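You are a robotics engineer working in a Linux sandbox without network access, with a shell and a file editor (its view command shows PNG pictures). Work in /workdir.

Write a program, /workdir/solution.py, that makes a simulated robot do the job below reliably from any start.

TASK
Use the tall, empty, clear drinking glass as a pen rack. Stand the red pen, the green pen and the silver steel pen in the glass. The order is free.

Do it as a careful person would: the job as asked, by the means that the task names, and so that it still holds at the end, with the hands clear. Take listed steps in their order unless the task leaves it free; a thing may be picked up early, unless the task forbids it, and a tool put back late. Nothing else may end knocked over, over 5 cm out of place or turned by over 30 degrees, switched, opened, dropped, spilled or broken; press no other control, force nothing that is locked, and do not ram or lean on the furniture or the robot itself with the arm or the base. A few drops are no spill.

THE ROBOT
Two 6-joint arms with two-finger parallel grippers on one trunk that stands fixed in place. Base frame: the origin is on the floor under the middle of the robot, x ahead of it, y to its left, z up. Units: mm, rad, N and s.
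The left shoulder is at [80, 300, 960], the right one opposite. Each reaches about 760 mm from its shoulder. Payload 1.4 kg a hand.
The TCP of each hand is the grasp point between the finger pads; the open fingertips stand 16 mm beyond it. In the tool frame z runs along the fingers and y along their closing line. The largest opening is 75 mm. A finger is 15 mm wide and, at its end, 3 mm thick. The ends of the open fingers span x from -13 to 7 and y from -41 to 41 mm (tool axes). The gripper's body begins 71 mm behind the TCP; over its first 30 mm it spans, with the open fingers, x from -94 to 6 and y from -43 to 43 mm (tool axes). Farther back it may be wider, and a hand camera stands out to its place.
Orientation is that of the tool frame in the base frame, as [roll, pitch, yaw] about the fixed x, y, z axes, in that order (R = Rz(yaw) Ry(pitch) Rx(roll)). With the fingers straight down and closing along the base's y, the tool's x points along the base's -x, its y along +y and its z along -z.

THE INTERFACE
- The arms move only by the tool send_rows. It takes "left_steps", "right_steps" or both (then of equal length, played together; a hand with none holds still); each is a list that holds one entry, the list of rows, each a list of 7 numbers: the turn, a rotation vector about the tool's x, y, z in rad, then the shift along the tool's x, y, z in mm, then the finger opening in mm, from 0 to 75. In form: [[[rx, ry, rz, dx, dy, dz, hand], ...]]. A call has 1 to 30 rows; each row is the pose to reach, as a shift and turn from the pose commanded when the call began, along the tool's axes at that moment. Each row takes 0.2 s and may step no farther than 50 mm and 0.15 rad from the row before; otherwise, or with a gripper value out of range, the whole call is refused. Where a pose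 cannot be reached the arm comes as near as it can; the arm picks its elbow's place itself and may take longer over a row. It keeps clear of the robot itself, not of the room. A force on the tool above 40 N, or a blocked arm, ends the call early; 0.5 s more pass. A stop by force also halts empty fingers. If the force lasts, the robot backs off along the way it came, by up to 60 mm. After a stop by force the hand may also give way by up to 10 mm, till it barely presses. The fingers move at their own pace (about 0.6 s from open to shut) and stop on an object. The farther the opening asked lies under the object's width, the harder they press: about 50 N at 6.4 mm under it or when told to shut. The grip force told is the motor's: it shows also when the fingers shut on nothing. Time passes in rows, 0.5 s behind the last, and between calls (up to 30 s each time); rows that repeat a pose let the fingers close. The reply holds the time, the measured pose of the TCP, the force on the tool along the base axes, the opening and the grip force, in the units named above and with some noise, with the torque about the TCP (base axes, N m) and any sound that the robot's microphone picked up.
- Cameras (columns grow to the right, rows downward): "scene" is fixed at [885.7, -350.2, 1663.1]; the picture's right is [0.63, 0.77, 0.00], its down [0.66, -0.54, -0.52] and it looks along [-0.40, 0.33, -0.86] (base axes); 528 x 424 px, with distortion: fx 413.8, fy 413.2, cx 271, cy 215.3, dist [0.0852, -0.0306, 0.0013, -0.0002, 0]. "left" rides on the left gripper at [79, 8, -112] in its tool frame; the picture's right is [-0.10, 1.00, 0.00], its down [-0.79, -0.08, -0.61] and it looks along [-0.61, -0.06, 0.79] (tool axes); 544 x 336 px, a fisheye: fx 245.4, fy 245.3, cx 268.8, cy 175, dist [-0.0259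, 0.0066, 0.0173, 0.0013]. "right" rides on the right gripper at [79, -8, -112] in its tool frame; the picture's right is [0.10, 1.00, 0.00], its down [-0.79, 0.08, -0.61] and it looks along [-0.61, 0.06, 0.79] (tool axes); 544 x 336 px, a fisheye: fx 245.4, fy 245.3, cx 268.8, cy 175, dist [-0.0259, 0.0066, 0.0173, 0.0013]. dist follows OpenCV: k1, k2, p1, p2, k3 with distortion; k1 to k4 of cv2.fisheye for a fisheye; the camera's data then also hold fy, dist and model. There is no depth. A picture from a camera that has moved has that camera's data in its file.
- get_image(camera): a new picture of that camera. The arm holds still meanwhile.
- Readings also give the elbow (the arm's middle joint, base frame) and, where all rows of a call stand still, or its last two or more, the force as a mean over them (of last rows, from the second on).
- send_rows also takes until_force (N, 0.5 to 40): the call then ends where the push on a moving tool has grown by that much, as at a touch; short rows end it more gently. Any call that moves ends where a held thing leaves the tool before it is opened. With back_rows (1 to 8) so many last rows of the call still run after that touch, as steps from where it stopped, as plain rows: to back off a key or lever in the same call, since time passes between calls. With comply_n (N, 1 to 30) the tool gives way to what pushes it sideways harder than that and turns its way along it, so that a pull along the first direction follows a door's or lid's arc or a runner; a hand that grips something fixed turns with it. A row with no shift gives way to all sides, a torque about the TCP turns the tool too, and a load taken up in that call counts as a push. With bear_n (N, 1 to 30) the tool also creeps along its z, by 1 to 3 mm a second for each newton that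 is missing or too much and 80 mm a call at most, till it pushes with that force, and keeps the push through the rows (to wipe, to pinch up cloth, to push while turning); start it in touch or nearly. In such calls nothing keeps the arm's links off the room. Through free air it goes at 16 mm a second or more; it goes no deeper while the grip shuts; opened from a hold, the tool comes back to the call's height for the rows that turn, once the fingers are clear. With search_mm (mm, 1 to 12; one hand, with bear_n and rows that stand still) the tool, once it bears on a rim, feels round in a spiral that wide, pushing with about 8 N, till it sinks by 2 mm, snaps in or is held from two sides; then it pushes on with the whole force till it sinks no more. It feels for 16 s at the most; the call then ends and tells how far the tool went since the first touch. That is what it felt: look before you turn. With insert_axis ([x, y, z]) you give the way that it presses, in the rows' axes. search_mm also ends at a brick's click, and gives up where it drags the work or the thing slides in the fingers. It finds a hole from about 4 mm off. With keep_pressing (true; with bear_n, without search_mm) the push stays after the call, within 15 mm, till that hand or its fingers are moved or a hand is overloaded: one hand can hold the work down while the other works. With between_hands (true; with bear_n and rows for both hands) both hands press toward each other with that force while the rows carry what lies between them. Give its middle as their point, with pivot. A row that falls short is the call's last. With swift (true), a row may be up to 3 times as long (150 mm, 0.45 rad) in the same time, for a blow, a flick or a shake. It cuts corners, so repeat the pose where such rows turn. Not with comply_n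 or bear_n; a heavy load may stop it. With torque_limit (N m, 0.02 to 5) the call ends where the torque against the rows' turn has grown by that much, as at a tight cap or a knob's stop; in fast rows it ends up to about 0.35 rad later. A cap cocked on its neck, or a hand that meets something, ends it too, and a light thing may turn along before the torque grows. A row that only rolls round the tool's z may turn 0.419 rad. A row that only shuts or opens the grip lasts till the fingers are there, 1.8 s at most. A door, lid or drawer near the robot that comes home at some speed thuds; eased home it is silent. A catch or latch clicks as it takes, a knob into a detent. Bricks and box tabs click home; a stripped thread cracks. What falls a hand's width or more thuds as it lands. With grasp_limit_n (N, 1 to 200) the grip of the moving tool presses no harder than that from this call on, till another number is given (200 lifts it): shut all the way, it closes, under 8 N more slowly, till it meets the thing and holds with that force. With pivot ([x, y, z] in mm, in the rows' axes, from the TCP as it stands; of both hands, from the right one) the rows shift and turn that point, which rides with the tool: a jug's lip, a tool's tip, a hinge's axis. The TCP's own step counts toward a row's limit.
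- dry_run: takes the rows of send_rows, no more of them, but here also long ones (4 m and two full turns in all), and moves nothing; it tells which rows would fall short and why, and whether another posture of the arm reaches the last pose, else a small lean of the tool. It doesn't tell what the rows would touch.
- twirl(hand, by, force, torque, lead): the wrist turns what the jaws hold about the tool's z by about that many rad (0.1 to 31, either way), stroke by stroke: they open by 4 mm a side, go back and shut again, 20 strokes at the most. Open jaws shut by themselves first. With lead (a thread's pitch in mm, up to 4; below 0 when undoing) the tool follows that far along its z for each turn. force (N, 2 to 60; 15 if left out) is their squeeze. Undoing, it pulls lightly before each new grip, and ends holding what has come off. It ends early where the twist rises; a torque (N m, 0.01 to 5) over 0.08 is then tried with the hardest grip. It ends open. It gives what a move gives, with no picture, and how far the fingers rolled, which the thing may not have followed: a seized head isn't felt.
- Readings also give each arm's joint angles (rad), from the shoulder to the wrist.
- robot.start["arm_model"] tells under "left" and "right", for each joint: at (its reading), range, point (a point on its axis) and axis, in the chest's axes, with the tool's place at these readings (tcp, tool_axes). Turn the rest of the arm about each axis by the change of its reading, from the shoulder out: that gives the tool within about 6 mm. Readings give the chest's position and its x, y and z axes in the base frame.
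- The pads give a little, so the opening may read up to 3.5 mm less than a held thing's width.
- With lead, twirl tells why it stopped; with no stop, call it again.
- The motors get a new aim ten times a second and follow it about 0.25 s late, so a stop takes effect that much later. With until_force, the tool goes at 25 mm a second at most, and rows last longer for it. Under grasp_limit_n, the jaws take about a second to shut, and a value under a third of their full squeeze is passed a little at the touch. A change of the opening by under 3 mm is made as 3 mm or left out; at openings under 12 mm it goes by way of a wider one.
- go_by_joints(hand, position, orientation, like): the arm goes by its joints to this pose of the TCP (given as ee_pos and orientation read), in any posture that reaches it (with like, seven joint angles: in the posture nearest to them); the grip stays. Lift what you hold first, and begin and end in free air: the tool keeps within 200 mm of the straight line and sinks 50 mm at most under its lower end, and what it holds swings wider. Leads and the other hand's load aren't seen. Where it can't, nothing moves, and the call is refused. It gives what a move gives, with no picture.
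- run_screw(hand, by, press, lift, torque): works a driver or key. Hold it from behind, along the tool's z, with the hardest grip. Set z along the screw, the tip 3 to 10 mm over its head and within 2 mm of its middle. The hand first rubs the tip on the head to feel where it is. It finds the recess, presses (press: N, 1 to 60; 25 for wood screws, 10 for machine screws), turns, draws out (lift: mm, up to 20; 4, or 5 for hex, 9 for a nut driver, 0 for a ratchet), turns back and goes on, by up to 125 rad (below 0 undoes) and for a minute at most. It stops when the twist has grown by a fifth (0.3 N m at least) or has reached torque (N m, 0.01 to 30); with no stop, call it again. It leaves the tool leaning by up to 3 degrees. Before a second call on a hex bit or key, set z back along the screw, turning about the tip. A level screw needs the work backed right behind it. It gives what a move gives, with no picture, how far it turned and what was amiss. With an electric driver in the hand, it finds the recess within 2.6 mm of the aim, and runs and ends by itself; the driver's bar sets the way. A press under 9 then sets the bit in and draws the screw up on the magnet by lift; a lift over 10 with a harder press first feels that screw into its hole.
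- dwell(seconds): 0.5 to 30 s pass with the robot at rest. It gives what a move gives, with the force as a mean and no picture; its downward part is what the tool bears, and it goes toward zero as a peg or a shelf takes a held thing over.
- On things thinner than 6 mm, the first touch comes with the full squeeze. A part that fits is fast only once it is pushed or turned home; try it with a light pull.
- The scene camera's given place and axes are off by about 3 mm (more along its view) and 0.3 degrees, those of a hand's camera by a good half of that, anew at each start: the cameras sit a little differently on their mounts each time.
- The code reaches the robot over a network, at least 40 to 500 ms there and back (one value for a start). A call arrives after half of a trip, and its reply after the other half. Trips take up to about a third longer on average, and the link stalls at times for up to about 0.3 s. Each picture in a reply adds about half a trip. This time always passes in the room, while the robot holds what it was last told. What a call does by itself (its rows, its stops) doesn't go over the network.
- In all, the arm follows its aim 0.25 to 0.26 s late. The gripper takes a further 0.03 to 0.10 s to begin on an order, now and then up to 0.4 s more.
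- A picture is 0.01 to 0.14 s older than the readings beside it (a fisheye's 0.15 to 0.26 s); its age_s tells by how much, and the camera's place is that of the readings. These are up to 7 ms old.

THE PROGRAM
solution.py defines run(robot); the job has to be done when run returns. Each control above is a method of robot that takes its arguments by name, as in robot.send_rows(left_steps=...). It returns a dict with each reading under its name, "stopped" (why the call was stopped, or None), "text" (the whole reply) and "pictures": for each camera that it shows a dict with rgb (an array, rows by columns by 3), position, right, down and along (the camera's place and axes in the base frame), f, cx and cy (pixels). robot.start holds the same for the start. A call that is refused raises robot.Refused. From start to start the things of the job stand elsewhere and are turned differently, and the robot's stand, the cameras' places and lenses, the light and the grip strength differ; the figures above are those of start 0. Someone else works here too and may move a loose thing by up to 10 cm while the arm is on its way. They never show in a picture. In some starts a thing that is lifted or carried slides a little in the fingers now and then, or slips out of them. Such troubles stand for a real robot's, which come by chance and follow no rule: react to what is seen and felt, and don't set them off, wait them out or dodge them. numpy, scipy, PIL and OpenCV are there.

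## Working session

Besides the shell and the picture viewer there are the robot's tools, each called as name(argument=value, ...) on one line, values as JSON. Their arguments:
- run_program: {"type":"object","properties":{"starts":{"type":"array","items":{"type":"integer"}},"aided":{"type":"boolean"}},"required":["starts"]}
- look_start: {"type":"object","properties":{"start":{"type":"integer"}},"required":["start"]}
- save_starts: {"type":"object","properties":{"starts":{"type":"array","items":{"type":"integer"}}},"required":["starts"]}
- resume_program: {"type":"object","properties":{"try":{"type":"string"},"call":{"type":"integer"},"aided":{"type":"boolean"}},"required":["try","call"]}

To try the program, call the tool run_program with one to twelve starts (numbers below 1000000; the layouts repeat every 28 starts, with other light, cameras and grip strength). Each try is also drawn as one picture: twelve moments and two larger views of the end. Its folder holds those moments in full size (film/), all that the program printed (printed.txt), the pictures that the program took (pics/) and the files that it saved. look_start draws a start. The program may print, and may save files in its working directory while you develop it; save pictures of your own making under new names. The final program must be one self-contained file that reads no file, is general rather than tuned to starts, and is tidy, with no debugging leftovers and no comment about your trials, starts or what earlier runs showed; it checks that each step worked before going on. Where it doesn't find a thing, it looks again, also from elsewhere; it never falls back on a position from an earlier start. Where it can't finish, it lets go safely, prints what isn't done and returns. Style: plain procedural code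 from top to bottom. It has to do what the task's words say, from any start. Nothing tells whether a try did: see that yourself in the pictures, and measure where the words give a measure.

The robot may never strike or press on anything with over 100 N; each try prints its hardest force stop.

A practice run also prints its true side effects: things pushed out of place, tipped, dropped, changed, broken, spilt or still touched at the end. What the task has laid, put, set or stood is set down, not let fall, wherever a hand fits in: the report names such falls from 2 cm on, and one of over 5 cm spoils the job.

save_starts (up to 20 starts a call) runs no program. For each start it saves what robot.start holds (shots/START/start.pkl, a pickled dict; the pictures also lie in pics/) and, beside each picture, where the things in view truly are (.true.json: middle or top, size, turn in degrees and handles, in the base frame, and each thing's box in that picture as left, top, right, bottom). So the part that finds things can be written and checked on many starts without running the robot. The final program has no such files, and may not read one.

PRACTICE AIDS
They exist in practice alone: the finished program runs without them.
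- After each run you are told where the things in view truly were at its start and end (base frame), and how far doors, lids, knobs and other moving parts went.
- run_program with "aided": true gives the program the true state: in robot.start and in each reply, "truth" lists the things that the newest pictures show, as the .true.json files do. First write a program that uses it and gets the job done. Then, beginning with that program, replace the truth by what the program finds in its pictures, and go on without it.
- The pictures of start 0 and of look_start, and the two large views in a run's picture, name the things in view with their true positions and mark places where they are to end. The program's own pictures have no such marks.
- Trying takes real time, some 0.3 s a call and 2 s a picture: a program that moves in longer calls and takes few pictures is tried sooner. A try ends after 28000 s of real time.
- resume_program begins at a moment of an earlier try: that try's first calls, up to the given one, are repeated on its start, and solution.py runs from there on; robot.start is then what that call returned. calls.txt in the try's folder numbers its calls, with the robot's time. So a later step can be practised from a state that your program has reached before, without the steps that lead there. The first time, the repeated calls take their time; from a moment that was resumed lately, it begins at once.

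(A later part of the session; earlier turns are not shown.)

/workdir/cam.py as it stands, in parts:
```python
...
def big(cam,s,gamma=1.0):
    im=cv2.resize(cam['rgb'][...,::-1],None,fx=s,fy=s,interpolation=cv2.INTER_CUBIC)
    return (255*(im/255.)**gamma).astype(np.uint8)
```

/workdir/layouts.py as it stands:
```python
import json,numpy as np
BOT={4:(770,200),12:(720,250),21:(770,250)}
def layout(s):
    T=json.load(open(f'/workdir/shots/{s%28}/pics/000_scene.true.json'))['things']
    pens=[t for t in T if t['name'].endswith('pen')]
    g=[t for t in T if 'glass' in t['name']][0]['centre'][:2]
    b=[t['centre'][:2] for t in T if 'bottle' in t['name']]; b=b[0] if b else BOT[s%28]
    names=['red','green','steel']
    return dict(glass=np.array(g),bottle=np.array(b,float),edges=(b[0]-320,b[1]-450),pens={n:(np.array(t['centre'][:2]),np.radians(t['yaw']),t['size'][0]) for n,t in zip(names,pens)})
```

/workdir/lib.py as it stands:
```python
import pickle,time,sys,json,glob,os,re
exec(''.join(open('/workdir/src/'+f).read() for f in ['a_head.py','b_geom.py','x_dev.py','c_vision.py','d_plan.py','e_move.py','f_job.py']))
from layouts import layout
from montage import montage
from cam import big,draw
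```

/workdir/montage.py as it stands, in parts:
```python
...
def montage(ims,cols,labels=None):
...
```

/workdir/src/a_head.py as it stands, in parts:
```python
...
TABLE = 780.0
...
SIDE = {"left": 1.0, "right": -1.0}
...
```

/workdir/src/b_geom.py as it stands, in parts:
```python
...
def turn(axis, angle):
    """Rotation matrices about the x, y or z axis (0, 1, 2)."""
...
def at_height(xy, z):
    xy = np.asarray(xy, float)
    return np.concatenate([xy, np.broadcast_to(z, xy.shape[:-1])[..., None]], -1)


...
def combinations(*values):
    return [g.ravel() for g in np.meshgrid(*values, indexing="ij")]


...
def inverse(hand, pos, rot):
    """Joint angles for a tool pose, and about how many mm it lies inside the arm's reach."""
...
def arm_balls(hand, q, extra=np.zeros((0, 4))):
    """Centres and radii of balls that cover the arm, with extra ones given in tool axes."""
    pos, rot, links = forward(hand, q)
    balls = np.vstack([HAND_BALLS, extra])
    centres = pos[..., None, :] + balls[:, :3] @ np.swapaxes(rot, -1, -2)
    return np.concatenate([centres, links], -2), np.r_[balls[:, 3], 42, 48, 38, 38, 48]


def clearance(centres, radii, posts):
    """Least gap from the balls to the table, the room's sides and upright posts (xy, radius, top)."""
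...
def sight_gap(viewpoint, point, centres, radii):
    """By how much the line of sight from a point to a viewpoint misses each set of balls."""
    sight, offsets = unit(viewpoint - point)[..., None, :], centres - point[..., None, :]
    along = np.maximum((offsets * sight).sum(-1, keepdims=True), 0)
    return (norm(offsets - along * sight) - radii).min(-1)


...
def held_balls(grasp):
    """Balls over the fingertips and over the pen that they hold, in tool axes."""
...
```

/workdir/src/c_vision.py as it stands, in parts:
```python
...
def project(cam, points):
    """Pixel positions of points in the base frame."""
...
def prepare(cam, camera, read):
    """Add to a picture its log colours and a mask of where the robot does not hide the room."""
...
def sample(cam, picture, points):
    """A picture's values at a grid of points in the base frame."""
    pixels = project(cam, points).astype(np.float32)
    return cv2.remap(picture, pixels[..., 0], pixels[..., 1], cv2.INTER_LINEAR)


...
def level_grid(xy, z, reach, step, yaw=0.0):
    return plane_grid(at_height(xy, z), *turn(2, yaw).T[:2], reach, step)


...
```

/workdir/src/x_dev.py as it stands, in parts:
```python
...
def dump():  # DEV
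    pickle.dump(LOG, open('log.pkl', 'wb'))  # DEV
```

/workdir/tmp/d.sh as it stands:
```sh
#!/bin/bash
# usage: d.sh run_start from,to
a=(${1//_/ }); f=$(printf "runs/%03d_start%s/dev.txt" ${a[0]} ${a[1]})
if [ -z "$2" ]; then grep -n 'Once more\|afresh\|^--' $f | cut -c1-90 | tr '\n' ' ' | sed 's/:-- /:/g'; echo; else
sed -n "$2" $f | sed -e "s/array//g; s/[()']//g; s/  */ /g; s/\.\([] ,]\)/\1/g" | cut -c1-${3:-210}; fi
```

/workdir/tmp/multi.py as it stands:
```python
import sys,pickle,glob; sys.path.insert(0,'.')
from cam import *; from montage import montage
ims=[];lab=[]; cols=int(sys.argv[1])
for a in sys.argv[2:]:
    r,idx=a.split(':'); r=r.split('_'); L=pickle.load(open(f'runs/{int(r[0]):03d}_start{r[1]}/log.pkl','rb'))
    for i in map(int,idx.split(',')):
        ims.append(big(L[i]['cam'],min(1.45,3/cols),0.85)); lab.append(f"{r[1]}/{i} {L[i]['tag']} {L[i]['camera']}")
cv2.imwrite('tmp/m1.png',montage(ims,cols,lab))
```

```bash
cd /workdir && tmp/d.sh 19_116; grep -n "pic\|^   \(red\|green\|steel\|glass\|bottle\)\|fetch\|afresh\|^--" runs/019_start116/dev.txt | sed -e "s/array//g; s/[()']//g; s/  */ /g" | cut -c1-190 | tail -75
```

```text
3:survey 11:hover steel 21:touch steel 39:shut steel 46:lay steel 64:survey 72:watch 79:hover steel 89:touch steel 106:shut steel 113:lifted 116:above steel 133:bottom steel 149:release steel 154:confirm steel 161:survey 169:watch 176:hover steel 186:Starting afresh: the steel pen is not under the hand 189:survey 197:hover red 207:touch red 224:shut red 231:lay red 249:survey 256:lookout 264:watch 271:hover steel 281:Starting afresh: the steel pen is not under the hand 284:survey 291:lookout 299:watch 306:hover red 316:touch red 333:touch red 351:touch red 366:shut red 373:lifted 376:above red 395:bottom red 412:release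 red 417:confirm red 424:survey 432:hover green 442:touch green 456:shut green 463:lay green 479:survey 487:Starting afresh: no pen lies within reach 488:survey 496:Starting afresh: no pen lies within reach 497:survey 505:Starting afresh: no pen lies within reach 506:survey 514:Starting afresh: no pen lies within reach 515:survey 523:Starting afresh: no pen lies within reach 
375: glass 0.79 [0. 0.] 0.79
376:-- above red
381: pic 38 scene pen, [747, 42, 1030], -170, 71 drink, [773, 58, 838], -37, 0 pen, [660, -191, 785], 143, 0 steel, [766, 57, 845], 160, 118
382: glass 0.79 [0. 0.] 0.79
383: pic 39 right pen, [747, 42, 1030], -170, 71 drink, [773, 58, 838], -37, 0 pen, [660, -191, 785], 143, 0 steel, [766, 57, 845], 160, 118
389: pic 40 scene pen, [743, 55, 980], -169, 71 drink, [773, 58, 838], -37, 0 pen, [660, -191, 785], 143, 0 steel, [766, 57, 845], 160, 118
390: glass 0.65 [0. 1.5] 0.65
391: pic 41 right pen, [743, 55, 980], -169, 71 drink, [773, 58, 838], -37, 0 pen, [660, -191, 785], 143, 0 steel, [766, 57, 845], 160, 118
395:-- bottom red
410: pic 42 scene pen, [773, 60, 866], -172, 69 drink, [773, 58, 838], -37, 0 pen, [660, -191, 785], 143, 0 steel, [765, 55, 846], 158, 118
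411: glass 0.31 [1.5 0. ] 0.31
412:-- release red
417:-- confirm red
418: pic 43 scene pen, [767, 68, 853], 173, 63 drink, [772, 57, 838], -35, 0 pen, [660, -191, 785], 143, 0 steel, [765, 54, 846], 159, 118
419: glass 0.75 [-1.5 0. ] 0.75
420: pic 44 right pen, [767, 68, 853], 173, 63 drink, [772, 57, 838], -35, 0 pen, [660, -191, 785], 143, 0 steel, [765, 54, 846], 159, 118
424:-- survey
425: pic 45 scene pen, [767, 68, 853], 173, 63 drink, [772, 57, 838], -35, 0 pen, [660, -191, 785], 143, 0 steel, [765, 54, 846], 159, 118
426: bottle [774. 194.] 0.81 [ 462. -264.]
427: glass [777.5 48. ] 0.76
428: red {xy: [ 669. , -207.5], yaw: 5.59, score: 0.23}
429: green {xy: [ 667.5, -207. ], yaw: 2.46, score: 0.78}
430: steel {xy: [728.5, 309. ], yaw: 4.56, score: 0.3}
431: {name: green, hand: right, flip: 0.0, skew: 0.14, lean: -0.7, roll: 0.0, ahead: 49.5, fetch: True, cost: 62.38}
432:-- hover green
435: pic 46 right pen, [767, 68, 853], 173, 63 drink, [772, 57, 838], -35, 0 pen, [660, -191, 785], 143, 0 steel, [765, 54, 846], 159, 118
442:-- touch green
451: pic 47 right pen, [767, 68, 853], 173, 63 drink, [772, 57, 838], -35, 0 pen, [660, -191, 785], 143, 0 steel, [765, 54, 846], 159, 118
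456:-- shut green
463:-- lay green
479:-- survey
480: pic 48 scene pen, [767, 68, 853], 173, 63 drink, [772, 57, 838], -35, 0 pen, [496, 78, 784], -93, 54 steel, [765, 54, 846], 159, 118
481: bottle [774. 194.] 0.82 [ 462. -264.]
482: glass [777.5 48. ] 0.76
483: red {xy: [ 466.5, -154. ], yaw: 4.38, score: 0.16}
484: green {xy: [782.5, 123.5], yaw: 4.38, score: 0.38}
485: steel {xy: [728.5, 309. ], yaw: 4.57, score: 0.31}
486: {name: green, hand: right, flip: 0.0, skew: 0.0, lean: 0.0, roll: 0.0, ahead: 116.0, fetch: False, cost: inf}
487:Starting afresh: no pen lies within reach
488:-- survey
489: pic 49 scene pen, [767, 68, 853], 173, 63 drink, [772, 57, 838], -35, 0 pen, [496, 78, 784], -93, 54 steel, [765, 54, 846], 159, 118
490: bottle [774. 194.] 0.81 [ 462. -264.]
491: glass [777.5 48. ] 0.76
492: red {xy: [ 466.5, -154. ], yaw: 4.38, score: 0.16}
493: green {xy: [781.5, 123.5], yaw: 4.36, score: 0.38}
494: steel {xy: [728.5, 309. ], yaw: 4.56, score: 0.3}
495: {name: green, hand: right, flip: 0.0, skew: 0.0, lean: 0.0, roll: 0.0, ahead: 116.0, fetch: False, cost: inf}
496:Starting afresh: no pen lies within reach
497:-- survey
498: pic 50 scene pen, [767, 68, 853], 173, 63 drink, [772, 57, 838], -35, 0 pen, [496, 78, 784], -93, 54 steel, [765, 54, 846], 159, 118
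499: bottle [774. 194.] 0.82 [ 462. -264.]
500: glass [777.5 48. ] 0.76
501: red {xy: [ 466.5, -154. ], yaw: 4.38, score: 0.16}
502: green {xy: [782.5, 123.5], yaw: 4.38, score: 0.38}
503: steel {xy: [728.5, 309. ], yaw: 4.57, score: 0.31}
504: {name: green, hand: right, flip: 0.0, skew: 0.0, lean: 0.0, roll: 0.0, ahead: 116.0, fetch: False, cost: inf}
505:Starting afresh: no pen lies within reach
506:-- survey
507: pic 51 scene pen, [767, 68, 853], 173, 63 drink, [772, 57, 838], -35, 0 pen, [496, 78, 784], -93, 54 steel, [765, 54, 846], 159, 118
508: bottle [774. 194.] 0.82 [ 462. -264.]
509: glass [777.5 48. ] 0.76
510: red {xy: [ 466.5, -153. ], yaw: 4.36, score: 0.16}
511: green {xy: [782.5, 123.5], yaw: 4.38, score: 0.38}
512: steel {xy: [728.5, 308. ], yaw: 4.57, score: 0.3}
513: {name: green, hand: right, flip: 0.0, skew: 0.0, lean: 0.0, roll: 0.0, ahead: 116.0, fetch: False, cost: inf}
514:Starting afresh: no pen lies within reach
515:-- survey
516: pic 52 scene pen, [767, 68, 853], 173, 63 drink, [772, 57, 838], -35, 0 pen, [496, 78, 784], -93, 54 steel, [765, 54, 846], 159, 118
517: bottle [774. 194.] 0.81 [ 462. -264.]
518: glass [777.5 48. ] 0.76
519: red {xy: [ 466.5, -154. ], yaw: 4.38, score: 0.16}
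520: green {xy: [782.5, 123.5], yaw: 4.38, score: 0.38}
521: steel {xy: [728.5, 309. ], yaw: 4.57, score: 0.31}
522: {name: green, hand: right, flip: 0.0, skew: 0.0, lean: 0.0, roll: 0.0, ahead: 116.0, fetch: False, cost: inf}
523:Starting afresh: no pen lies within reach
```

```bash
cd /workdir && python3 tmp/multi.py 2 19_116:48,30; grep -n "pic\|^   \(red\|green\|steel\|glass\|bottle\|leans\)\|fetch\|afresh\|^--" runs/019_start116/dev.txt | sed -e "s/array//g; s/[()']//g; s/  */ /g" | cut -c1-150 | sed -n 42,100p
```

```text
148: glass 0.21 [1.5 0. ] 0.21
149:-- release steel
154:-- confirm steel
155: pic 13 scene pen, [581, 303, 785], 141, 0 drink, [773, 58, 838], -37, 0 pen, [660, -191, 785], 143, 0 steel, [766, 57, 845], 160, 118
156: glass 0.79 [0. 0.] 0.79
157: pic 14 right pen, [581, 303, 785], 141, 0 drink, [773, 58, 838], -37, 0 pen, [660, -191, 785], 143, 0 steel, [766, 57, 845], 160, 118
158: leans 0.61
159: leans 0.93
161:-- survey
162: pic 15 scene pen, [581, 303, 785], 141, 0 drink, [773, 58, 838], -37, 0 pen, [660, -191, 785], 143, 0 steel, [766, 57, 845], 160, 118
163: bottle [774. 194.] 0.81 [ nan -264.]
164: glass [779. 48.] 0.79
165: red {xy: [585.5, 292.5], yaw: 2.46, score: 0.81}
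166: green {xy: [ 667.5, -207. ], yaw: 2.46, score: 0.78}
167: steel {xy: [449. , 344.5], yaw: 1.73, score: 0.56}
168: {name: steel, hand: left, flip: 0.0, skew: 0.0, lean: 0.26, roll: 0.0, ahead: 103.0, fetch: False, cost: 59.5}
169:-- watch
172: pic 16 right pen, [581, 303, 785], 141, 0 drink, [773, 58, 838], -37, 0 pen, [660, -191, 785], 143, 0 steel, [766, 57, 845], 160, 118
173: pic 17 scene pen, [581, 303, 785], 141, 0 drink, [773, 58, 838], -37, 0 pen, [660, -191, 785], 143, 0 steel, [766, 57, 845], 160, 118
174: glass 0.79 [0. 0.] 0.79
176:-- hover steel
179: pic 18 left pen, [581, 303, 785], 141, 0 drink, [773, 58, 838], -37, 0 pen, [660, -191, 785], 143, 0 steel, [766, 57, 845], 160, 118
186:Starting afresh: the steel pen is not under the hand
189:-- survey
190: pic 19 scene pen, [581, 303, 785], 141, 0 drink, [773, 58, 838], -37, 0 pen, [660, -191, 785], 143, 0 steel, [766, 57, 845], 160, 118
191: bottle [774. 194.] 0.81 [ nan -264.]
192: glass [779. 48.] 0.8
193: red {xy: [585.5, 293.5], yaw: 2.46, score: 0.81}
194: green {xy: [ 667.5, -207. ], yaw: 2.46, score: 0.78}
195: steel {xy: [ 456.5, -202.5], yaw: 1.61, score: 0.45}
196: {name: red, hand: left, flip: 0.0, skew: 0.0, lean: -0.35, roll: 0.0, ahead: 71.0, fetch: True, cost: 43.89}
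197:-- hover red
200: pic 20 left pen, [581, 303, 785], 141, 0 drink, [773, 58, 838], -37, 0 pen, [660, -191, 785], 143, 0 steel, [766, 57, 845], 160, 118
207:-- touch red
219: pic 21 left pen, [581, 303, 785], 141, 0 drink, [773, 58, 838], -37, 0 pen, [660, -191, 785], 143, 0 steel, [766, 57, 845], 160, 118
224:-- shut red
231:-- lay red
249:-- survey
250: pic 22 scene pen, [482, 219, 785], 77, 179 drink, [773, 58, 838], -37, 0 pen, [660, -191, 785], 143, 0 steel, [766, 57, 845], 160, 118
251: bottle [774. 194.] 0.82 [ nan -264.]
252: glass [779. 48.] 0.8
253: red {xy: [ 669. , -207.5], yaw: 5.59, score: 0.23}
254: green {xy: [ 667.5, -207. ], yaw: 2.46, score: 0.78}
255: steel {xy: [ 456.5, -194. ], yaw: 1.61, score: 0.53}
256:-- lookout
258: pic 23 scene pen, [482, 219, 785], 77, 179 drink, [773, 58, 838], -37, 0 pen, [660, -191, 785], 143, 0 steel, [766, 57, 845], 160, 118
259: red {xy: [486.5, 209. ], yaw: 1.34, score: 0.76}
260: pic 24 left pen, [482, 219, 785], 77, 179 drink, [773, 58, 838], -37, 0 pen, [660, -191, 785], 143, 0 steel, [766, 57, 845], 160, 118
263: {name: steel, hand: right, flip: 0.0, skew: 0.0, lean: 0.35, roll: 0.0, ahead: 103.0, fetch: False, cost: 127.5}
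264:-- watch
267: pic 25 left pen, [482, 219, 785], 77, 179 drink, [773, 58, 838], -37, 0 pen, [660, -191, 785], 143, 0 steel, [766, 57, 845], 160, 118
268: pic 26 scene pen, [482, 219, 785], 77, 179 drink, [773, 58, 838], -37, 0 pen, [660, -191, 785], 143, 0 steel, [766, 57, 845], 160, 118
269: glass 0.79 [0. 0.] 0.79
271:-- hover steel
274: pic 27 right pen, [482, 219, 785], 77, 179 drink, [773, 58, 838], -37, 0 pen, [660, -191, 785], 143, 0 steel, [766, 57, 845], 160, 118
281:Starting afresh: the steel pen is not under the hand
284:-- survey
285: pic 28 scene pen, [482, 219, 785], 77, 179 drink, [773, 58, 838], -37, 0 pen, [660, -191, 785], 143, 0 steel, [766, 57, 845], 160, 118
286: bottle [774. 194.] 0.82 [ 462. -264.]
```

View /workdir/tmp/m1.png

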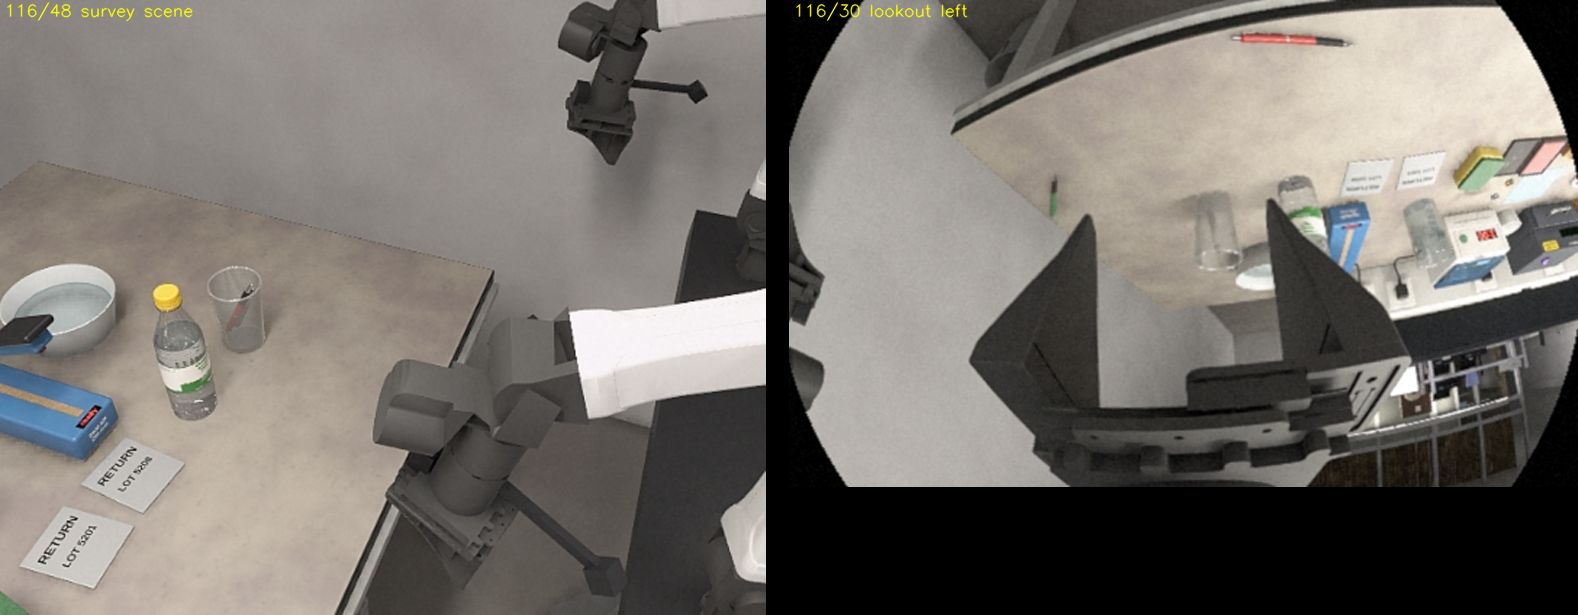

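```bash
cd /workdir && export OMP_NUM_THREADS=1 && cat > tmp/parktest.py <<'E'
import sys; sys.path.insert(0,'.')
from lib import *
cams={}
for f in sorted(glob.glob('shots/*/start.pkl'),key=lambda f:int(f.split('/')[1])):
    s=int(f.split('/')[1]); cams[s]=np.array(pickle.load(open(f,'rb'))['pictures']['scene']['position'])
print(len(cams))
pts=at_height(np.stack(combinations(np.arange(360,800,20),np.arange(-300,400,20)),-1),TABLE)
def hidden(cam,hand,pos,rot):
    q,room=inverse(hand,pos,rot); c,r=arm_balls(hand,q,held_balls(None))
    return (sight_gap(cam,pts,c,r)<8).mean(),room,clearance(c,r,[])
for s,cam in list(cams.items())[:56]:
    o=[]
    for hand in SIDE:
        rot = turn(2, 0.35 * SIDE[hand]) @ turn(1, np.pi - 0.2) @ turn(2, 0.6 * SIDE[hand])
        o.append(hidden(cam,hand,np.array([310.0, 400.0 * SIDE[hand], 960.0]),rot)[0])
    print(s,cam.round(),np.round(o,2),end=' | ' if s%2==0 else '\n')
pickle.dump(cams,open('tmp/cams.pkl','wb'))
E
python3 tmp/parktest.py
```

```text
120
0 [ 886. -350. 1663.] [0. 0.] | 1 [ 919. -420. 1546.] [0. 0.]
2 [1057.  100. 1509.] [0. 0.] | 3 [ 898.  295. 1611.] [0. 0.]
4 [ 972. -476. 1623.] [0. 0.] | 5 [ 998. -256. 1643.] [0. 0.]
6 [ 948. -361. 1520.] [0. 0.] | 7 [ 947.  219. 1667.] [0. 0.]
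8 [ 624. -519. 1666.] [0. 0.] | 9 [ 777. -389. 1648.] [0. 0.]
10 [ 801. -296. 1652.] [0. 0.] | 11 [1256. -504. 1706.] [0. 0.]
12 [ 980. -418. 1528.] [0. 0.] | 13 [ 706. -515. 1575.] [0. 0.]
14 [1098.   97. 1439.] [0. 0.] | 15 [1042. -229. 1924.] [0. 0.]
16 [ 905.  494. 1538.] [0. 0.] | 17 [ 876. -552. 1411.] [0. 0.]
18 [ 806. -518. 1503.] [0. 0.] | 19 [ 840. -471. 1617.] [0. 0.]
20 [ 933. -624. 1444.] [0. 0.] | 21 [ 268.  690. 1785.] [0.12 0.  ]
22 [ 941.  311. 1538.] [0. 0.] | 23 [ 965. -420. 1528.] [0. 0.]
24 [ 920. -396. 1505.] [0. 0.] | 25 [ 967. -133. 1637.] [0. 0.]
26 [ 949. -106. 1665.] [0. 0.] | 27 [ 856. -493. 1606.] [0. 0.]
28 [ 920. -294. 1672.] [0. 0.] | 29 [ 764. -508. 1573.] [0. 0.]
30 [ 826. -213. 1699.] [0. 0.] | 31 [ 202.  437. 1649.] [0.12 0.  ]
32 [ 625. -570. 1655.] [0. 0.] | 33 [ 759. -566. 1586.] [0. 0.]
34 [ 825. -530. 1480.] [0. 0.] | 35 [ 597. -443. 1692.] [0. 0.]
36 [ 905. -397. 1659.] [0. 0.] | 37 [ 953.  -77. 1651.] [0. 0.]
38 [1367. -329. 1606.] [0. 0.] | 39 [1035. -360. 1473.] [0. 0.]
40 [ 202. -425. 1699.] [0.   0.04] | 41 [ 880. -553. 1402.] [0. 0.]
42 [ 843.  458. 1527.] [0. 0.] | 43 [ 731. -528. 1486.] [0. 0.]
44 [1003. -289. 1538.] [0. 0.] | 45 [1156.  -94. 1418.] [0. 0.]
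46 [1023.    6. 1580.] [0. 0.] | 47 [ 968. -289. 1656.] [0. 0.]
48 [ 305.  480. 1678.] [0.08 0.  ] | 49 [ 955.  566. 1522.] [0. 0.]
50 [1002. -316. 1467.] [0. 0.] | 51 [ 978. -434. 1501.] [0. 0.]
52 [ 925.  -93. 1632.] [0. 0.] | 53 [ 249. -422. 1674.] [0.   0.03]
54 [1141.  696. 1661.] [0. 0.] | 55 [ 920. -320. 1676.] [0. 0.]
```

```bash
cd /workdir && export OMP_NUM_THREADS=1 && cat > tmp/parktest2.py <<'E'
import sys; sys.path.insert(0,'.')
from lib import *
cams=pickle.load(open('tmp/cams.pkl','rb'))
pts=at_height(np.stack(combinations(np.arange(360,800,20),np.arange(-300,400,20)),-1),TABLE)
def hidden(cam,hand,pos,rot):
    q,room=inverse(hand,pos,rot); c,r=arm_balls(hand,q,held_balls(None))
    return (sight_gap(cam,pts,c,r)<8).mean(),room,clearance(c,r,[]),q
bad=[]
for s,cam in cams.items():
    for hand in SIDE:
        rot = turn(2, 0.35 * SIDE[hand]) @ turn(1, np.pi - 0.2) @ turn(2, 0.6 * SIDE[hand])
        h=hidden(cam,hand,np.array([310.0, 400.0 * SIDE[hand], 960.0]),rot)
        if h[0]>0.01: bad.append((s,hand)); print(s,hand,cam.round(),round(h[0],2))
print(h)
res=[]
for x in (180,220,260,310):
  for y in (150,220,300,400,470):
    for z in (880,920,960):
      for pitch in (0,0.2):
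        hs=[]
        for s,hand in bad:
            yaw=np.arctan2(y-300,x-60)
            rot = turn(2, yaw * SIDE[hand]) @ turn(1, np.pi - pitch) @ turn(2, 0.6 * SIDE[hand])
            h=hidden(cams[s],hand,np.array([x, y * SIDE[hand], z]),rot); hs.append(h[0])
        if h[1]>10: res.append((np.mean(hs),max(hs),x,y,z,pitch,h[1],h[2]))
for r in sorted(res)[:25]: print(np.round(r,3))
E
python3 tmp/parktest2.py
```

```text
21 left [ 268.  690. 1785.] 0.12
31 left [ 202.  437. 1649.] 0.12
40 right [ 202. -425. 1699.] 0.04
48 left [ 305.  480. 1678.] 0.08
53 right [ 249. -422. 1674.] 0.03
90 left [ 217.  458. 1638.] 0.13
96 right [ 424. -480. 1697.] 0.01
104 left [ 321.  455. 1701.] 0.06
116 left [ 242.  775. 1632.] 0.25
(np.float64(0.0), np.float64(73.20587563361389), np.float64(152.29610465517652), array([-0.29, -0.05,  1.95,  1.05,  0.01, -0.54]))
[  0.     0.   180.   150.   880.     0.    89.34  83.  ]
[  0.     0.   180.   150.   880.     0.2   80.71  81.48]
[  0.     0.   180.   150.   920.     0.    67.69 123.  ]
[  0.     0.   180.   150.   920.     0.2   86.55 121.48]
[  0.     0.   180.   150.   960.     0.    42.96 163.  ]
[  0.     0.   180.   150.   960.     0.2   63.7  161.48]
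[  0.     0.   180.   220.   880.     0.    79.86  83.  ]
[  0.     0.   180.   220.   880.     0.2   61.22  81.48]
[  0.     0.   180.   220.   920.     0.    60.52 123.  ]
[  0.     0.   180.   220.   920.     0.2   74.12 121.48]
[  0.     0.   180.   220.   960.     0.    35.54 163.  ]
[  0.     0.   180.   220.   960.     0.2   50.13 161.48]
[  0.     0.   180.   300.   880.     0.2   53.3   81.48]
[  0.     0.   180.   300.   920.     0.2   63.83 121.48]
[  0.     0.   180.   300.   960.     0.2   40.9  161.48]
[  0.     0.   180.   400.   880.     0.2   65.66  81.48]
[  0.     0.   180.   400.   920.     0.2   78.46 121.48]
[  0.     0.   180.   470.   880.     0.    94.35  15.88]
[  0.     0.   180.   470.   880.     0.2   88.18  45.03]
[  0.     0.   180.   470.   920.     0.    68.71  15.88]
[  0.     0.   180.   470.   920.     0.2   91.76  45.03]
[  0.     0.   180.   470.   960.     0.2   66.87  45.03]
[  0.     0.   220.   150.   880.     0.2   93.69  81.48]
[  0.     0.   220.   150.   920.     0.2   93.56 121.48]
[  0.     0.   180.   470.   960.     0.    44.19  15.88]
```

```bash
cd /workdir && export OMP_NUM_THREADS=1 && cat > tmp/parktest3.py <<'E'
exec(open('tmp/parktest2.py').read().split('res=[]')[0].replace("print(s,hand,cam.round(),round(h[0],2))","pass"))
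for x in (200,230,260,310):
  for y in (300,400,430):
    for z in (920,960):
      for yaw,pitch in ((0.35,0.2),(None,0.2),(None,0.0)):
        hs=[]
        for s,hand in bad:
            yw=np.arctan2(y-300,x-60) if yaw is None else yaw
            rot = turn(2, yw * SIDE[hand]) @ turn(1, np.pi - pitch) @ turn(2, 0.6 * SIDE[hand])
            h=hidden(cams[s],hand,np.array([x, y * SIDE[hand], z]),rot); hs.append(h[0])
        if h[1]>10 and (max(hs)<0.07 or x==310 and y==400): print(x,y,z,yaw,pitch,np.round(hs,2),round(h[1]),round(h[2]),h[3])
# draw the stand
e=pickle.load(open('runs/019_start116/log.pkl','rb'))[48]
cam=e['cam']; im=big(cam,2,0.85)
for z,col in ((893,(0,0,255)),):
  for x in (100,150,200,250):
    P=project(cam,np.array([[x,y,z] for y in range(-500,501,50)],float))*2
    cv2.polylines(im,[P.astype(np.int32)],False,col,1); cv2.putText(im,str(x),tuple(P[10].astype(int)),0,0.5,(0,255,255))
cv2.imwrite('tmp/m1.png',im)
E
python3 tmp/parktest3.py
```

```text
(np.float64(0.0), np.float64(73.20587563361389), np.float64(152.29610465517652), array([-0.29, -0.05,  1.95,  1.05,  0.01, -0.54]))
200 300 920 0.35 0.2 [0.   0.01 0.01 0.   0.   0.01 0.   0.   0.01] 73 121 [-0.15 -0.52  2.43  1.05 -0.09  0.11]
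200 300 920 None 0.2 [0.   0.01 0.01 0.   0.   0.01 0.   0.   0.  ] 72 121 [-0.17 -0.56  2.46  1.05 -0.03  0.43]
200 300 920 None 0.0 [0.01 0.03 0.03 0.01 0.02 0.03 0.   0.   0.03] 60 123 [-0.14 -0.35  2.35  1.14 -0.    0.46]
200 300 960 0.35 0.2 [0.   0.02 0.02 0.   0.01 0.02 0.   0.   0.01] 49 161 [-0.15 -0.52  2.28  1.21 -0.09  0.11]
200 300 960 None 0.2 [0.   0.02 0.01 0.   0.   0.01 0.   0.   0.01] 49 161 [-0.17 -0.56  2.3   1.21 -0.03  0.43]
200 300 960 None 0.0 [0.02 0.05 0.04 0.01 0.02 0.04 0.   0.   0.04] 35 163 [-0.14 -0.36  2.2   1.31 -0.    0.46]
200 400 920 0.35 0.2 [0.   0.01 0.   0.   0.   0.   0.   0.   0.  ] 81 121 [ 0.47 -0.45  2.4   0.99  0.02  0.72]
200 400 920 None 0.2 [0.   0.01 0.   0.   0.   0.01 0.   0.   0.01] 83 121 [ 0.48 -0.42  2.38  0.98 -0.03  0.46]
200 400 920 None 0.0 [0.01 0.01 0.   0.   0.   0.01 0.   0.   0.03] 65 117 [ 0.5  -0.21  2.25  1.1  -0.    0.48]
200 400 960 0.35 0.2 [0.   0.01 0.   0.   0.   0.01 0.   0.   0.01] 57 143 [ 0.47 -0.46  2.25  1.16  0.02  0.72]
200 400 960 None 0.2 [0.   0.01 0.   0.   0.   0.01 0.   0.   0.01] 59 139 [ 0.48 -0.43  2.23  1.14 -0.03  0.46]
200 400 960 None 0.0 [0.01 0.02 0.   0.   0.   0.02 0.   0.   0.04] 41 117 [ 0.5  -0.24  2.11  1.27 -0.    0.48]
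200 430 920 0.35 0.2 [0. 0. 0. 0. 0. 0. 0. 0. 0.] 85 105 [ 0.62 -0.38  2.36  0.97  0.05  0.86]
200 430 920 None 0.2 [0. 0. 0. 0. 0. 0. 0. 0. 0.] 88 99 [ 0.62 -0.34  2.33  0.95 -0.03  0.47]
200 430 920 None 0.0 [0.   0.   0.   0.   0.   0.   0.   0.   0.02] 68 74 [ 0.64 -0.14  2.19  1.09 -0.    0.49]
200 430 960 0.35 0.2 [0. 0. 0. 0. 0. 0. 0. 0. 0.] 60 105 [ 0.62 -0.39  2.21  1.13  0.05  0.86]
200 430 960 None 0.2 [0.   0.   0.   0.   0.   0.   0.   0.   0.01] 63 99 [ 0.62 -0.35  2.18  1.11 -0.03  0.47]
200 430 960 None 0.0 [0.01 0.   0.   0.   0.   0.   0.   0.   0.03] 43 74 [ 0.64 -0.16  2.05  1.25 -0.    0.49]
230 300 920 0.35 0.2 [0.01 0.04 0.04 0.01 0.02 0.04 0.   0.01 0.04] 82 121 [-0.12 -0.39  2.36  0.99 -0.09  0.13]
230 300 920 None 0.2 [0.01 0.03 0.03 0.   0.02 0.03 0.   0.   0.03] 83 121 [-0.14 -0.43  2.39  0.98 -0.03  0.46]
230 300 960 0.35 0.2 [0.02 0.05 0.05 0.01 0.03 0.05 0.   0.01 0.05] 58 161 [-0.12 -0.4   2.21  1.15 -0.09  0.13]
230 300 960 None 0.2 [0.01 0.05 0.04 0.   0.02 0.04 0.   0.   0.04] 58 161 [-0.14 -0.44  2.24  1.15 -0.03  0.46]
230 400 920 0.35 0.2 [0.01 0.02 0.   0.01 0.   0.02 0.   0.   0.03] 89 121 [ 0.4  -0.33  2.33  0.94  0.01  0.65]
230 400 920 None 0.2 [0.01 0.02 0.   0.01 0.   0.02 0.   0.   0.03] 90 121 [ 0.41 -0.31  2.32  0.94 -0.02  0.48]
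230 400 960 0.35 0.2 [0.01 0.03 0.   0.01 0.   0.03 0.   0.   0.04] 64 147 [ 0.4  -0.35  2.18  1.11  0.01  0.65]
230 400 960 None 0.2 [0.02 0.03 0.   0.01 0.   0.03 0.   0.   0.05] 65 144 [ 0.41 -0.33  2.17  1.1  -0.02  0.48]
230 430 920 0.35 0.2 [0.01 0.   0.   0.   0.   0.01 0.   0.   0.02] 91 109 [ 0.54 -0.27  2.29  0.93  0.04  0.78]
230 430 920 None 0.2 [0.01 0.01 0.   0.   0.   0.01 0.   0.   0.03] 93 105 [ 0.54 -0.24  2.27  0.92 -0.02  0.49]
230 430 960 0.35 0.2 [0.01 0.01 0.   0.   0.   0.01 0.   0.   0.03] 66 109 [ 0.54 -0.29  2.14  1.09  0.04  0.78]
230 430 960 None 0.2 [0.02 0.01 0.   0.   0.   0.01 0.   0.   0.04] 68 105 [ 0.54 -0.26  2.12  1.08 -0.02  0.49]
260 430 920 0.35 0.2 [0.03 0.02 0.   0.01 0.   0.02 0.   0.   0.07] 95 113 [ 0.47 -0.17  2.21  0.9   0.02  0.72]
310 400 920 0.35 0.2 [0.1  0.09 0.02 0.06 0.02 0.1  0.01 0.05 0.19] 98 121 [ 0.29 -0.03  2.08  0.89 -0.01  0.54]
310 400 920 None 0.2 [0.1  0.09 0.02 0.06 0.02 0.1  0.01 0.05 0.19] 97 121 [ 0.29 -0.02  2.08  0.89 -0.02  0.51]
310 400 920 None 0.0 [0.14 0.11 0.02 0.08 0.02 0.11 0.01 0.06 0.26] 67 123 [ 0.3   0.16  1.89  1.09 -0.    0.52]
310 400 960 0.35 0.2 [0.12 0.12 0.04 0.08 0.03 0.13 0.01 0.06 0.25] 73 152 [ 0.29 -0.05  1.95  1.05 -0.01  0.54]
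310 400 960 None 0.2 [0.12 0.12 0.04 0.08 0.03 0.13 0.01 0.06 0.25] 73 153 [ 0.29 -0.05  1.94  1.05 -0.02  0.51]
310 400 960 None 0.0 [0.16 0.13 0.04 0.1  0.03 0.15 0.01 0.08 0.32] 44 139 [ 0.3   0.13  1.76  1.25 -0.    0.52]
```

View /workdir/tmp/m1.png

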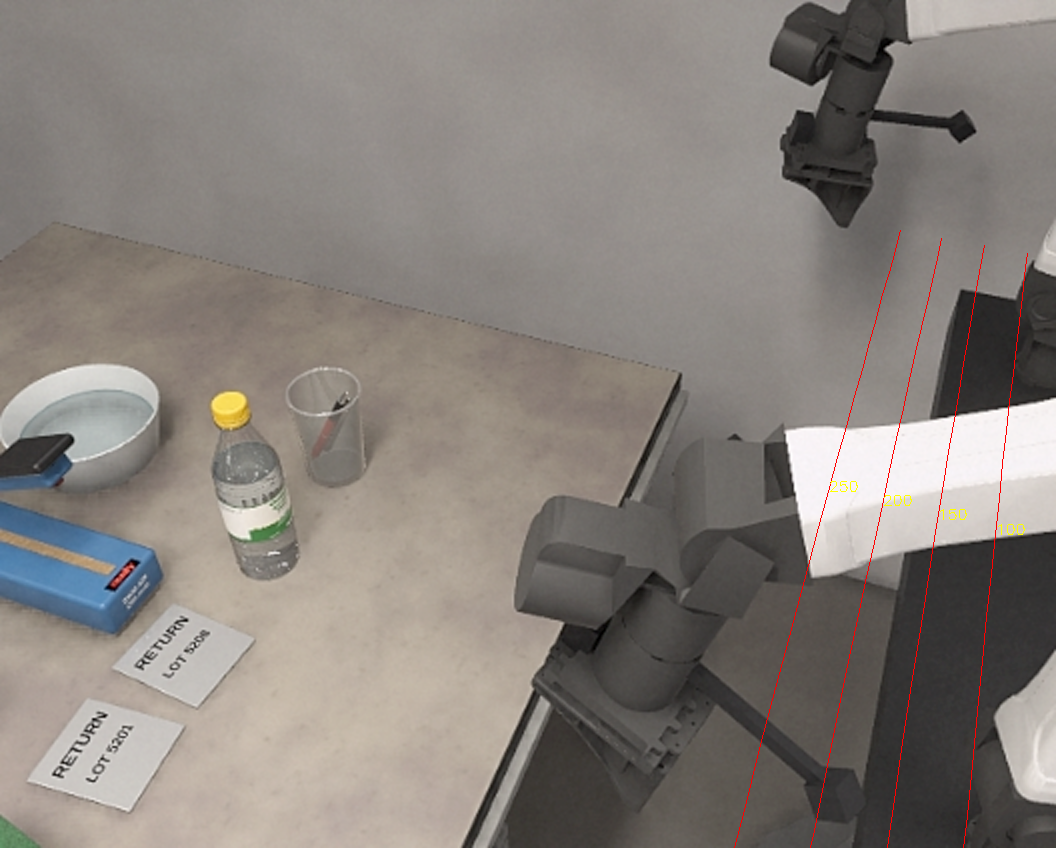

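```bash
cd /workdir && tmp/d.sh 19_21; grep -n "pic\|^   \(red\|green\|steel\|hover\|close\|miss\|height\|centre\)\|fetch\|afresh\|Once\|^--" runs/019_start21/dev.txt | sed -e "s/array//g; s/[()']//g; s/  */ /g" | cut -c1-150 | sed -n 1,75p
```

```text
3:survey 11:hover steel 22:touch steel 39:shut steel 46:lay steel 64:survey 72:watch 79:hover steel 89:touch steel 108:touch steel 126:Starting afresh: the steel pen lies too far from where it was seen 129:survey 137:watch 144:hover steel 154:Starting afresh: the steel pen lies too far from where it was seen 157:survey 165:watch 172:hover steel 182:Starting afresh: the steel pen is not under the hand 185:survey 193:hover red 203:touch red 220:shut red 227:lay red 245:survey 252:lookout 260:watch 267:hover red 277:touch red 291:shut red 297:lifted 300:above red 317:bottom red 334:release red 340:confirm red 347:survey 355:hover green 365:touch green 379:shut green 386:lay green 401:survey 408:lookout 417:watch 424:hover green 434:touch green 449:shut green 456:lifted 459:above green 480:bottom green 491:Once more: the green pen is held up in the glass 496:lifted 499:above green 514:bottom green 527:Once more: the green pen is held up in the glass 533:lifted 536:above green 553:bottom green 567:release green 572:confirm green 579:survey 587:watch 594:hover steel 604:touch steel 620:shut steel 627:lifted 630:above steel 633:Once more: the pen has slipped out of the left hand 634:Starting afresh: the pen has slipped out of the left hand 637:survey 645:watch 652:hover steel 662:Starting afresh: the steel pen is not under the hand 665:survey 673:watch 680:hover steel 690:touch steel 705:shut steel 711:lifted 714:above steel 717:Once more: the pen has slipped out of the left hand 718:Starting afresh: the pen has slipped out of the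 left hand 721:survey 729:hover steel 739:touch steel 754:shut steel 761:lay steel 778:survey 786:watch 793:hover steel 803:touch steel 818:shut steel 824:lifted 827:above steel 850:bottom steel 860:Once more: the steel pen is held up in the glass 864:lifted 867:above steel 884:bottom steel 894:Once more: the steel pen is held up in the glass 897:lifted 900:above steel 918:bottom steel 930:Once more: the steel pen is held up in the glass 935:lifted 938:above steel 943:Once more: the left hand was stopped: stopped in row 5 (left hand): the arm was blocke 944:Starting afresh: the steel pen does not go into the glass 
3:-- survey
4: pic 0 scene pen, [569, 335, 785], 175, 0 drink, [775, 114, 838], 12, 0 pen, [587, -73, 785], 20, 0 steel, [560, 172, 785], -29, 0
7: red {xy: [568.5, 332.5], yaw: 3.04, score: 0.81}
8: green {xy: [583.5, -70. ], yaw: 0.35, score: 0.73}
9: steel {xy: [562., 169.], yaw: 5.76, score: 0.6}
10: {name: steel, hand: left, flip: 3.14, skew: 0.0, lean: -0.26, roll: 0.0, ahead: 62.0, fetch: True, cost: 39.73}
11:-- hover steel
15: pic 1 left pen, [569, 335, 785], 175, 0 drink, [775, 114, 838], 12, 0 pen, [587, -73, 785], 20, 0 steel, [560, 172, 785], -29, 0
18: hover {xy: [553.5, 178. ], yaw: 5.81, score: 0.52} [-8.5 9. ]
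19: close {xy: [542.47, 185.42], yaw: 5.79, score: 0.88} [-11.03 7.42] -1.0 13.2
20: hover {xy: [551., 179.], yaw: 8.95, score: 0.52} [-11. 10.]
21: close {xy: [542.1 , 185.33], yaw: 5.81, score: 0.88} [-8.9 6.33] 0.0 10.8
22:-- touch steel
34: pic 2 left pen, [569, 335, 785], 175, 0 drink, [775, 114, 838], 12, 0 pen, [587, -73, 785], 20, 0 steel, [560, 172, 785], -29, 0
37: close {xy: [545.61, 187.75], yaw: 5.79, score: 0.9} [-2.71 5.97] 0.0 5.2
38: miss 4.62 -4.34 0.0 True 6.28
39:-- shut steel
46:-- lay steel
64:-- survey
65: pic 3 scene pen, [569, 335, 785], 175, 0 drink, [775, 114, 838], 12, 0 pen, [587, -73, 785], 20, 0 steel, [492, 19, 785], -87, 0
68: red {xy: [569. , 332.5], yaw: 3.04, score: 0.81}
69: green {xy: [583., -70.], yaw: 0.37, score: 0.73}
70: steel {xy: [487.5, 28. ], yaw: 1.54, score: 0.57}
71: {name: steel, hand: left, flip: 3.14, skew: 0.0, lean: 0.35, roll: 0.0, ahead: 103.0, fetch: False, cost: 38.23}
72:-- watch
75: pic 4 right pen, [569, 335, 785], 175, 0 drink, [775, 114, 838], 12, 0 pen, [587, -73, 785], 20, 0 steel, [492, 19, 785], -87, 0
76: pic 5 scene pen, [569, 335, 785], 175, 0 drink, [775, 114, 838], 12, 0 pen, [587, -73, 785], 20, 0 steel, [492, 19, 785], -87, 0
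79:-- hover steel
82: pic 6 left pen, [569, 335, 785], 175, 0 drink, [775, 114, 838], 12, 0 pen, [587, -73, 785], 20, 0 steel, [492, 19, 785], -87, 0
85: hover {xy: [489. , 34.5], yaw: 1.66, score: 0.58} [1.5 6.5]
86: close {xy: [491.16, 23.8 ], yaw: 1.62, score: 0.74} [ 2.16 -10.7 ] -2.0 10.8
87: hover {xy: [489., 34.], yaw: 4.8, score: 0.58} [1.5 6. ]
88: close {xy: [491.16, 23.3 ], yaw: 1.62, score: 0.73} [ 2.16 -10.7 ] -2.0 10.8
89:-- touch steel
101: pic 7 left pen, [569, 335, 785], 175, 0 drink, [775, 114, 838], 12, 0 pen, [587, -73, 785], 20, 0 steel, [492, 19, 785], -87, 0
104: close {xy: [461.63, 22.15], yaw: 1.57, score: 0.86} [-29.5 -1.7] -3.0 2.0
105: miss 1.43 -27.33 -3.0 True 6.51
108:-- touch steel
119: pic 8 left pen, [569, 335, 785], 175, 0 drink, [775, 114, 838], 12, 0 pen, [587, -73, 785], 20, 0 steel, [492, 19, 785], -87, 0
122: close {xy: [492.8 , -6.99], yaw: 1.61, score: 0.81} [ 31.17 -29.14] 2.0 30.8
123: miss 30.2 28.01 2.0 False 12.31
126:Starting afresh: the steel pen lies too far from where it was seen
129:-- survey
130: pic 9 scene pen, [569, 335, 785], 175, 0 drink, [775, 114, 838], 12, 0 pen, [587, -73, 785], 20, 0 steel, [492, 19, 785], -87, 0
133: red {xy: [569. , 332.5], yaw: 3.04, score: 0.81}
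134: green {xy: [583.5, -70. ], yaw: 0.35, score: 0.74}
135: steel {xy: [487.5, 25.5], yaw: 4.68, score: 0.56}
136: {name: steel, hand: left, flip: 3.14, skew: 0.0, lean: 0.52, roll: 0.0, ahead: 103.0, fetch: False, cost: 66.31}
137:-- watch
140: pic 10 right pen, [569, 335, 785], 175, 0 drink, [775, 114, 838], 12, 0 pen, [587, -73, 785], 20, 0 steel, [492, 19, 785], -87, 0
141: pic 11 scene pen, [569, 335, 785], 175, 0 drink, [775, 114, 838], 12, 0 pen, [587, -73, 785], 20, 0 steel, [492, 19, 785], -87, 0
144:-- hover steel
147: pic 12 left pen, [569, 335, 785], 175, 0 drink, [775, 114, 838], 12, 0 pen, [587, -73, 785], 20, 0 steel, [492, 19, 785], -87, 0
150: hover {xy: [490.8 , 26.01], yaw: 1.66, score: 0.53} [-2. 33.]
151: close {xy: [493.43, 21.74], yaw: 1.62, score: 0.73} [ 2.63 -4.27] -2.0 4.4
152: hover {xy: [490.8 , 23.51], yaw: 4.8, score: 0.54} [-2. 30.5]
153: close {xy: [493.3 , 21.64], yaw: 1.62, score: 0.72} [ 2.5 -1.87] -2.0 2.0
154:Starting afresh: the steel pen lies too far from where it was seen
157:-- survey
158: pic 13 scene pen, [569, 335, 785], 175, 0 drink, [775, 114, 838], 12, 0 pen, [587, -73, 785], 20, 0 steel, [492, 19, 785], -87, 0
161: red {xy: [568.5, 332.5], yaw: 3.04, score: 0.81}
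162: green {xy: [583., -70.], yaw: 0.37, score: 0.73}
163: steel {xy: [487.5, 24.5], yaw: 4.68, score: 0.57}
164: {name: steel, hand: left, flip: 3.14, skew: 0.0, lean: 0.52, roll: 0.0, ahead: 103.0, fetch: False, cost: 73.51}
165:-- watch
168: pic 14 right pen, [569, 335, 785], 175, 0 drink, [775, 114, 838], 12, 0 pen, [587, -73, 785], 20, 0 steel, [492, 19, 785], -87, 0
169: pic 15 scene pen, [569, 335, 785], 175, 0 drink, [775, 114, 838], 12, 0 pen, [587, -73, 785], 20, 0 steel, [492, 19, 785], -87, 0
172:-- hover steel
175: pic 16 left pen, [569, 335, 785], 175, 0 drink, [775, 114, 838], 12, 0 pen, [587, -73, 785], 20, 0 steel, [492, 19, 785], -87, 0
178: hover {xy: [492.41, 30.98], yaw: 1.59, score: 0.6} [-1. 9.5]
179: close {xy: [494.36, 21.04], yaw: 1.62, score: 0.71} [ 1.95 -9.94] 2.0 10.0
180: hover {xy: [493.41, 27.48], yaw: 4.75, score: 0.6} [0. 6.]
181: close {xy: [494.42, 21.51], yaw: 1.62, score: 0.71} [ 1.01 -5.97] 1.0 6.0
182:Starting afresh: the steel pen is not under the hand
185:-- survey
```

```bash
cd /workdir && export OMP_NUM_THREADS=1 && cat > tmp/v21.py <<'E'
import sys; sys.path.insert(0,'.')
from lib import *
L=pickle.load(open('runs/019_start21/log.pkl','rb'))
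ims=[];lab=[]
for i in (6,7,8,16):
    ims.append(big(L[i]['cam'],1.45,0.85)); lab.append(str(i))
    cam=prepare(L[i]['cam'],'left',L[i]['read'])
    grid=level_grid(np.array([490.,20]),TABLE+5,(110,70),0.5,np.pi/2)
    im=cv2.cvtColor(sample(cam,cam['rgb'],grid),cv2.COLOR_RGB2BGR); ims.append(cv2.resize(im,(ims[-1].shape[1],ims[-1].shape[0]))); lab.append('rect')
cv2.imwrite('tmp/m1.png',cv2.resize(montage(ims,2,lab),None,fx=0.75,fy=0.75,interpolation=cv2.INTER_AREA))
E
python3 tmp/v21.py
```

```text
(no output)
```

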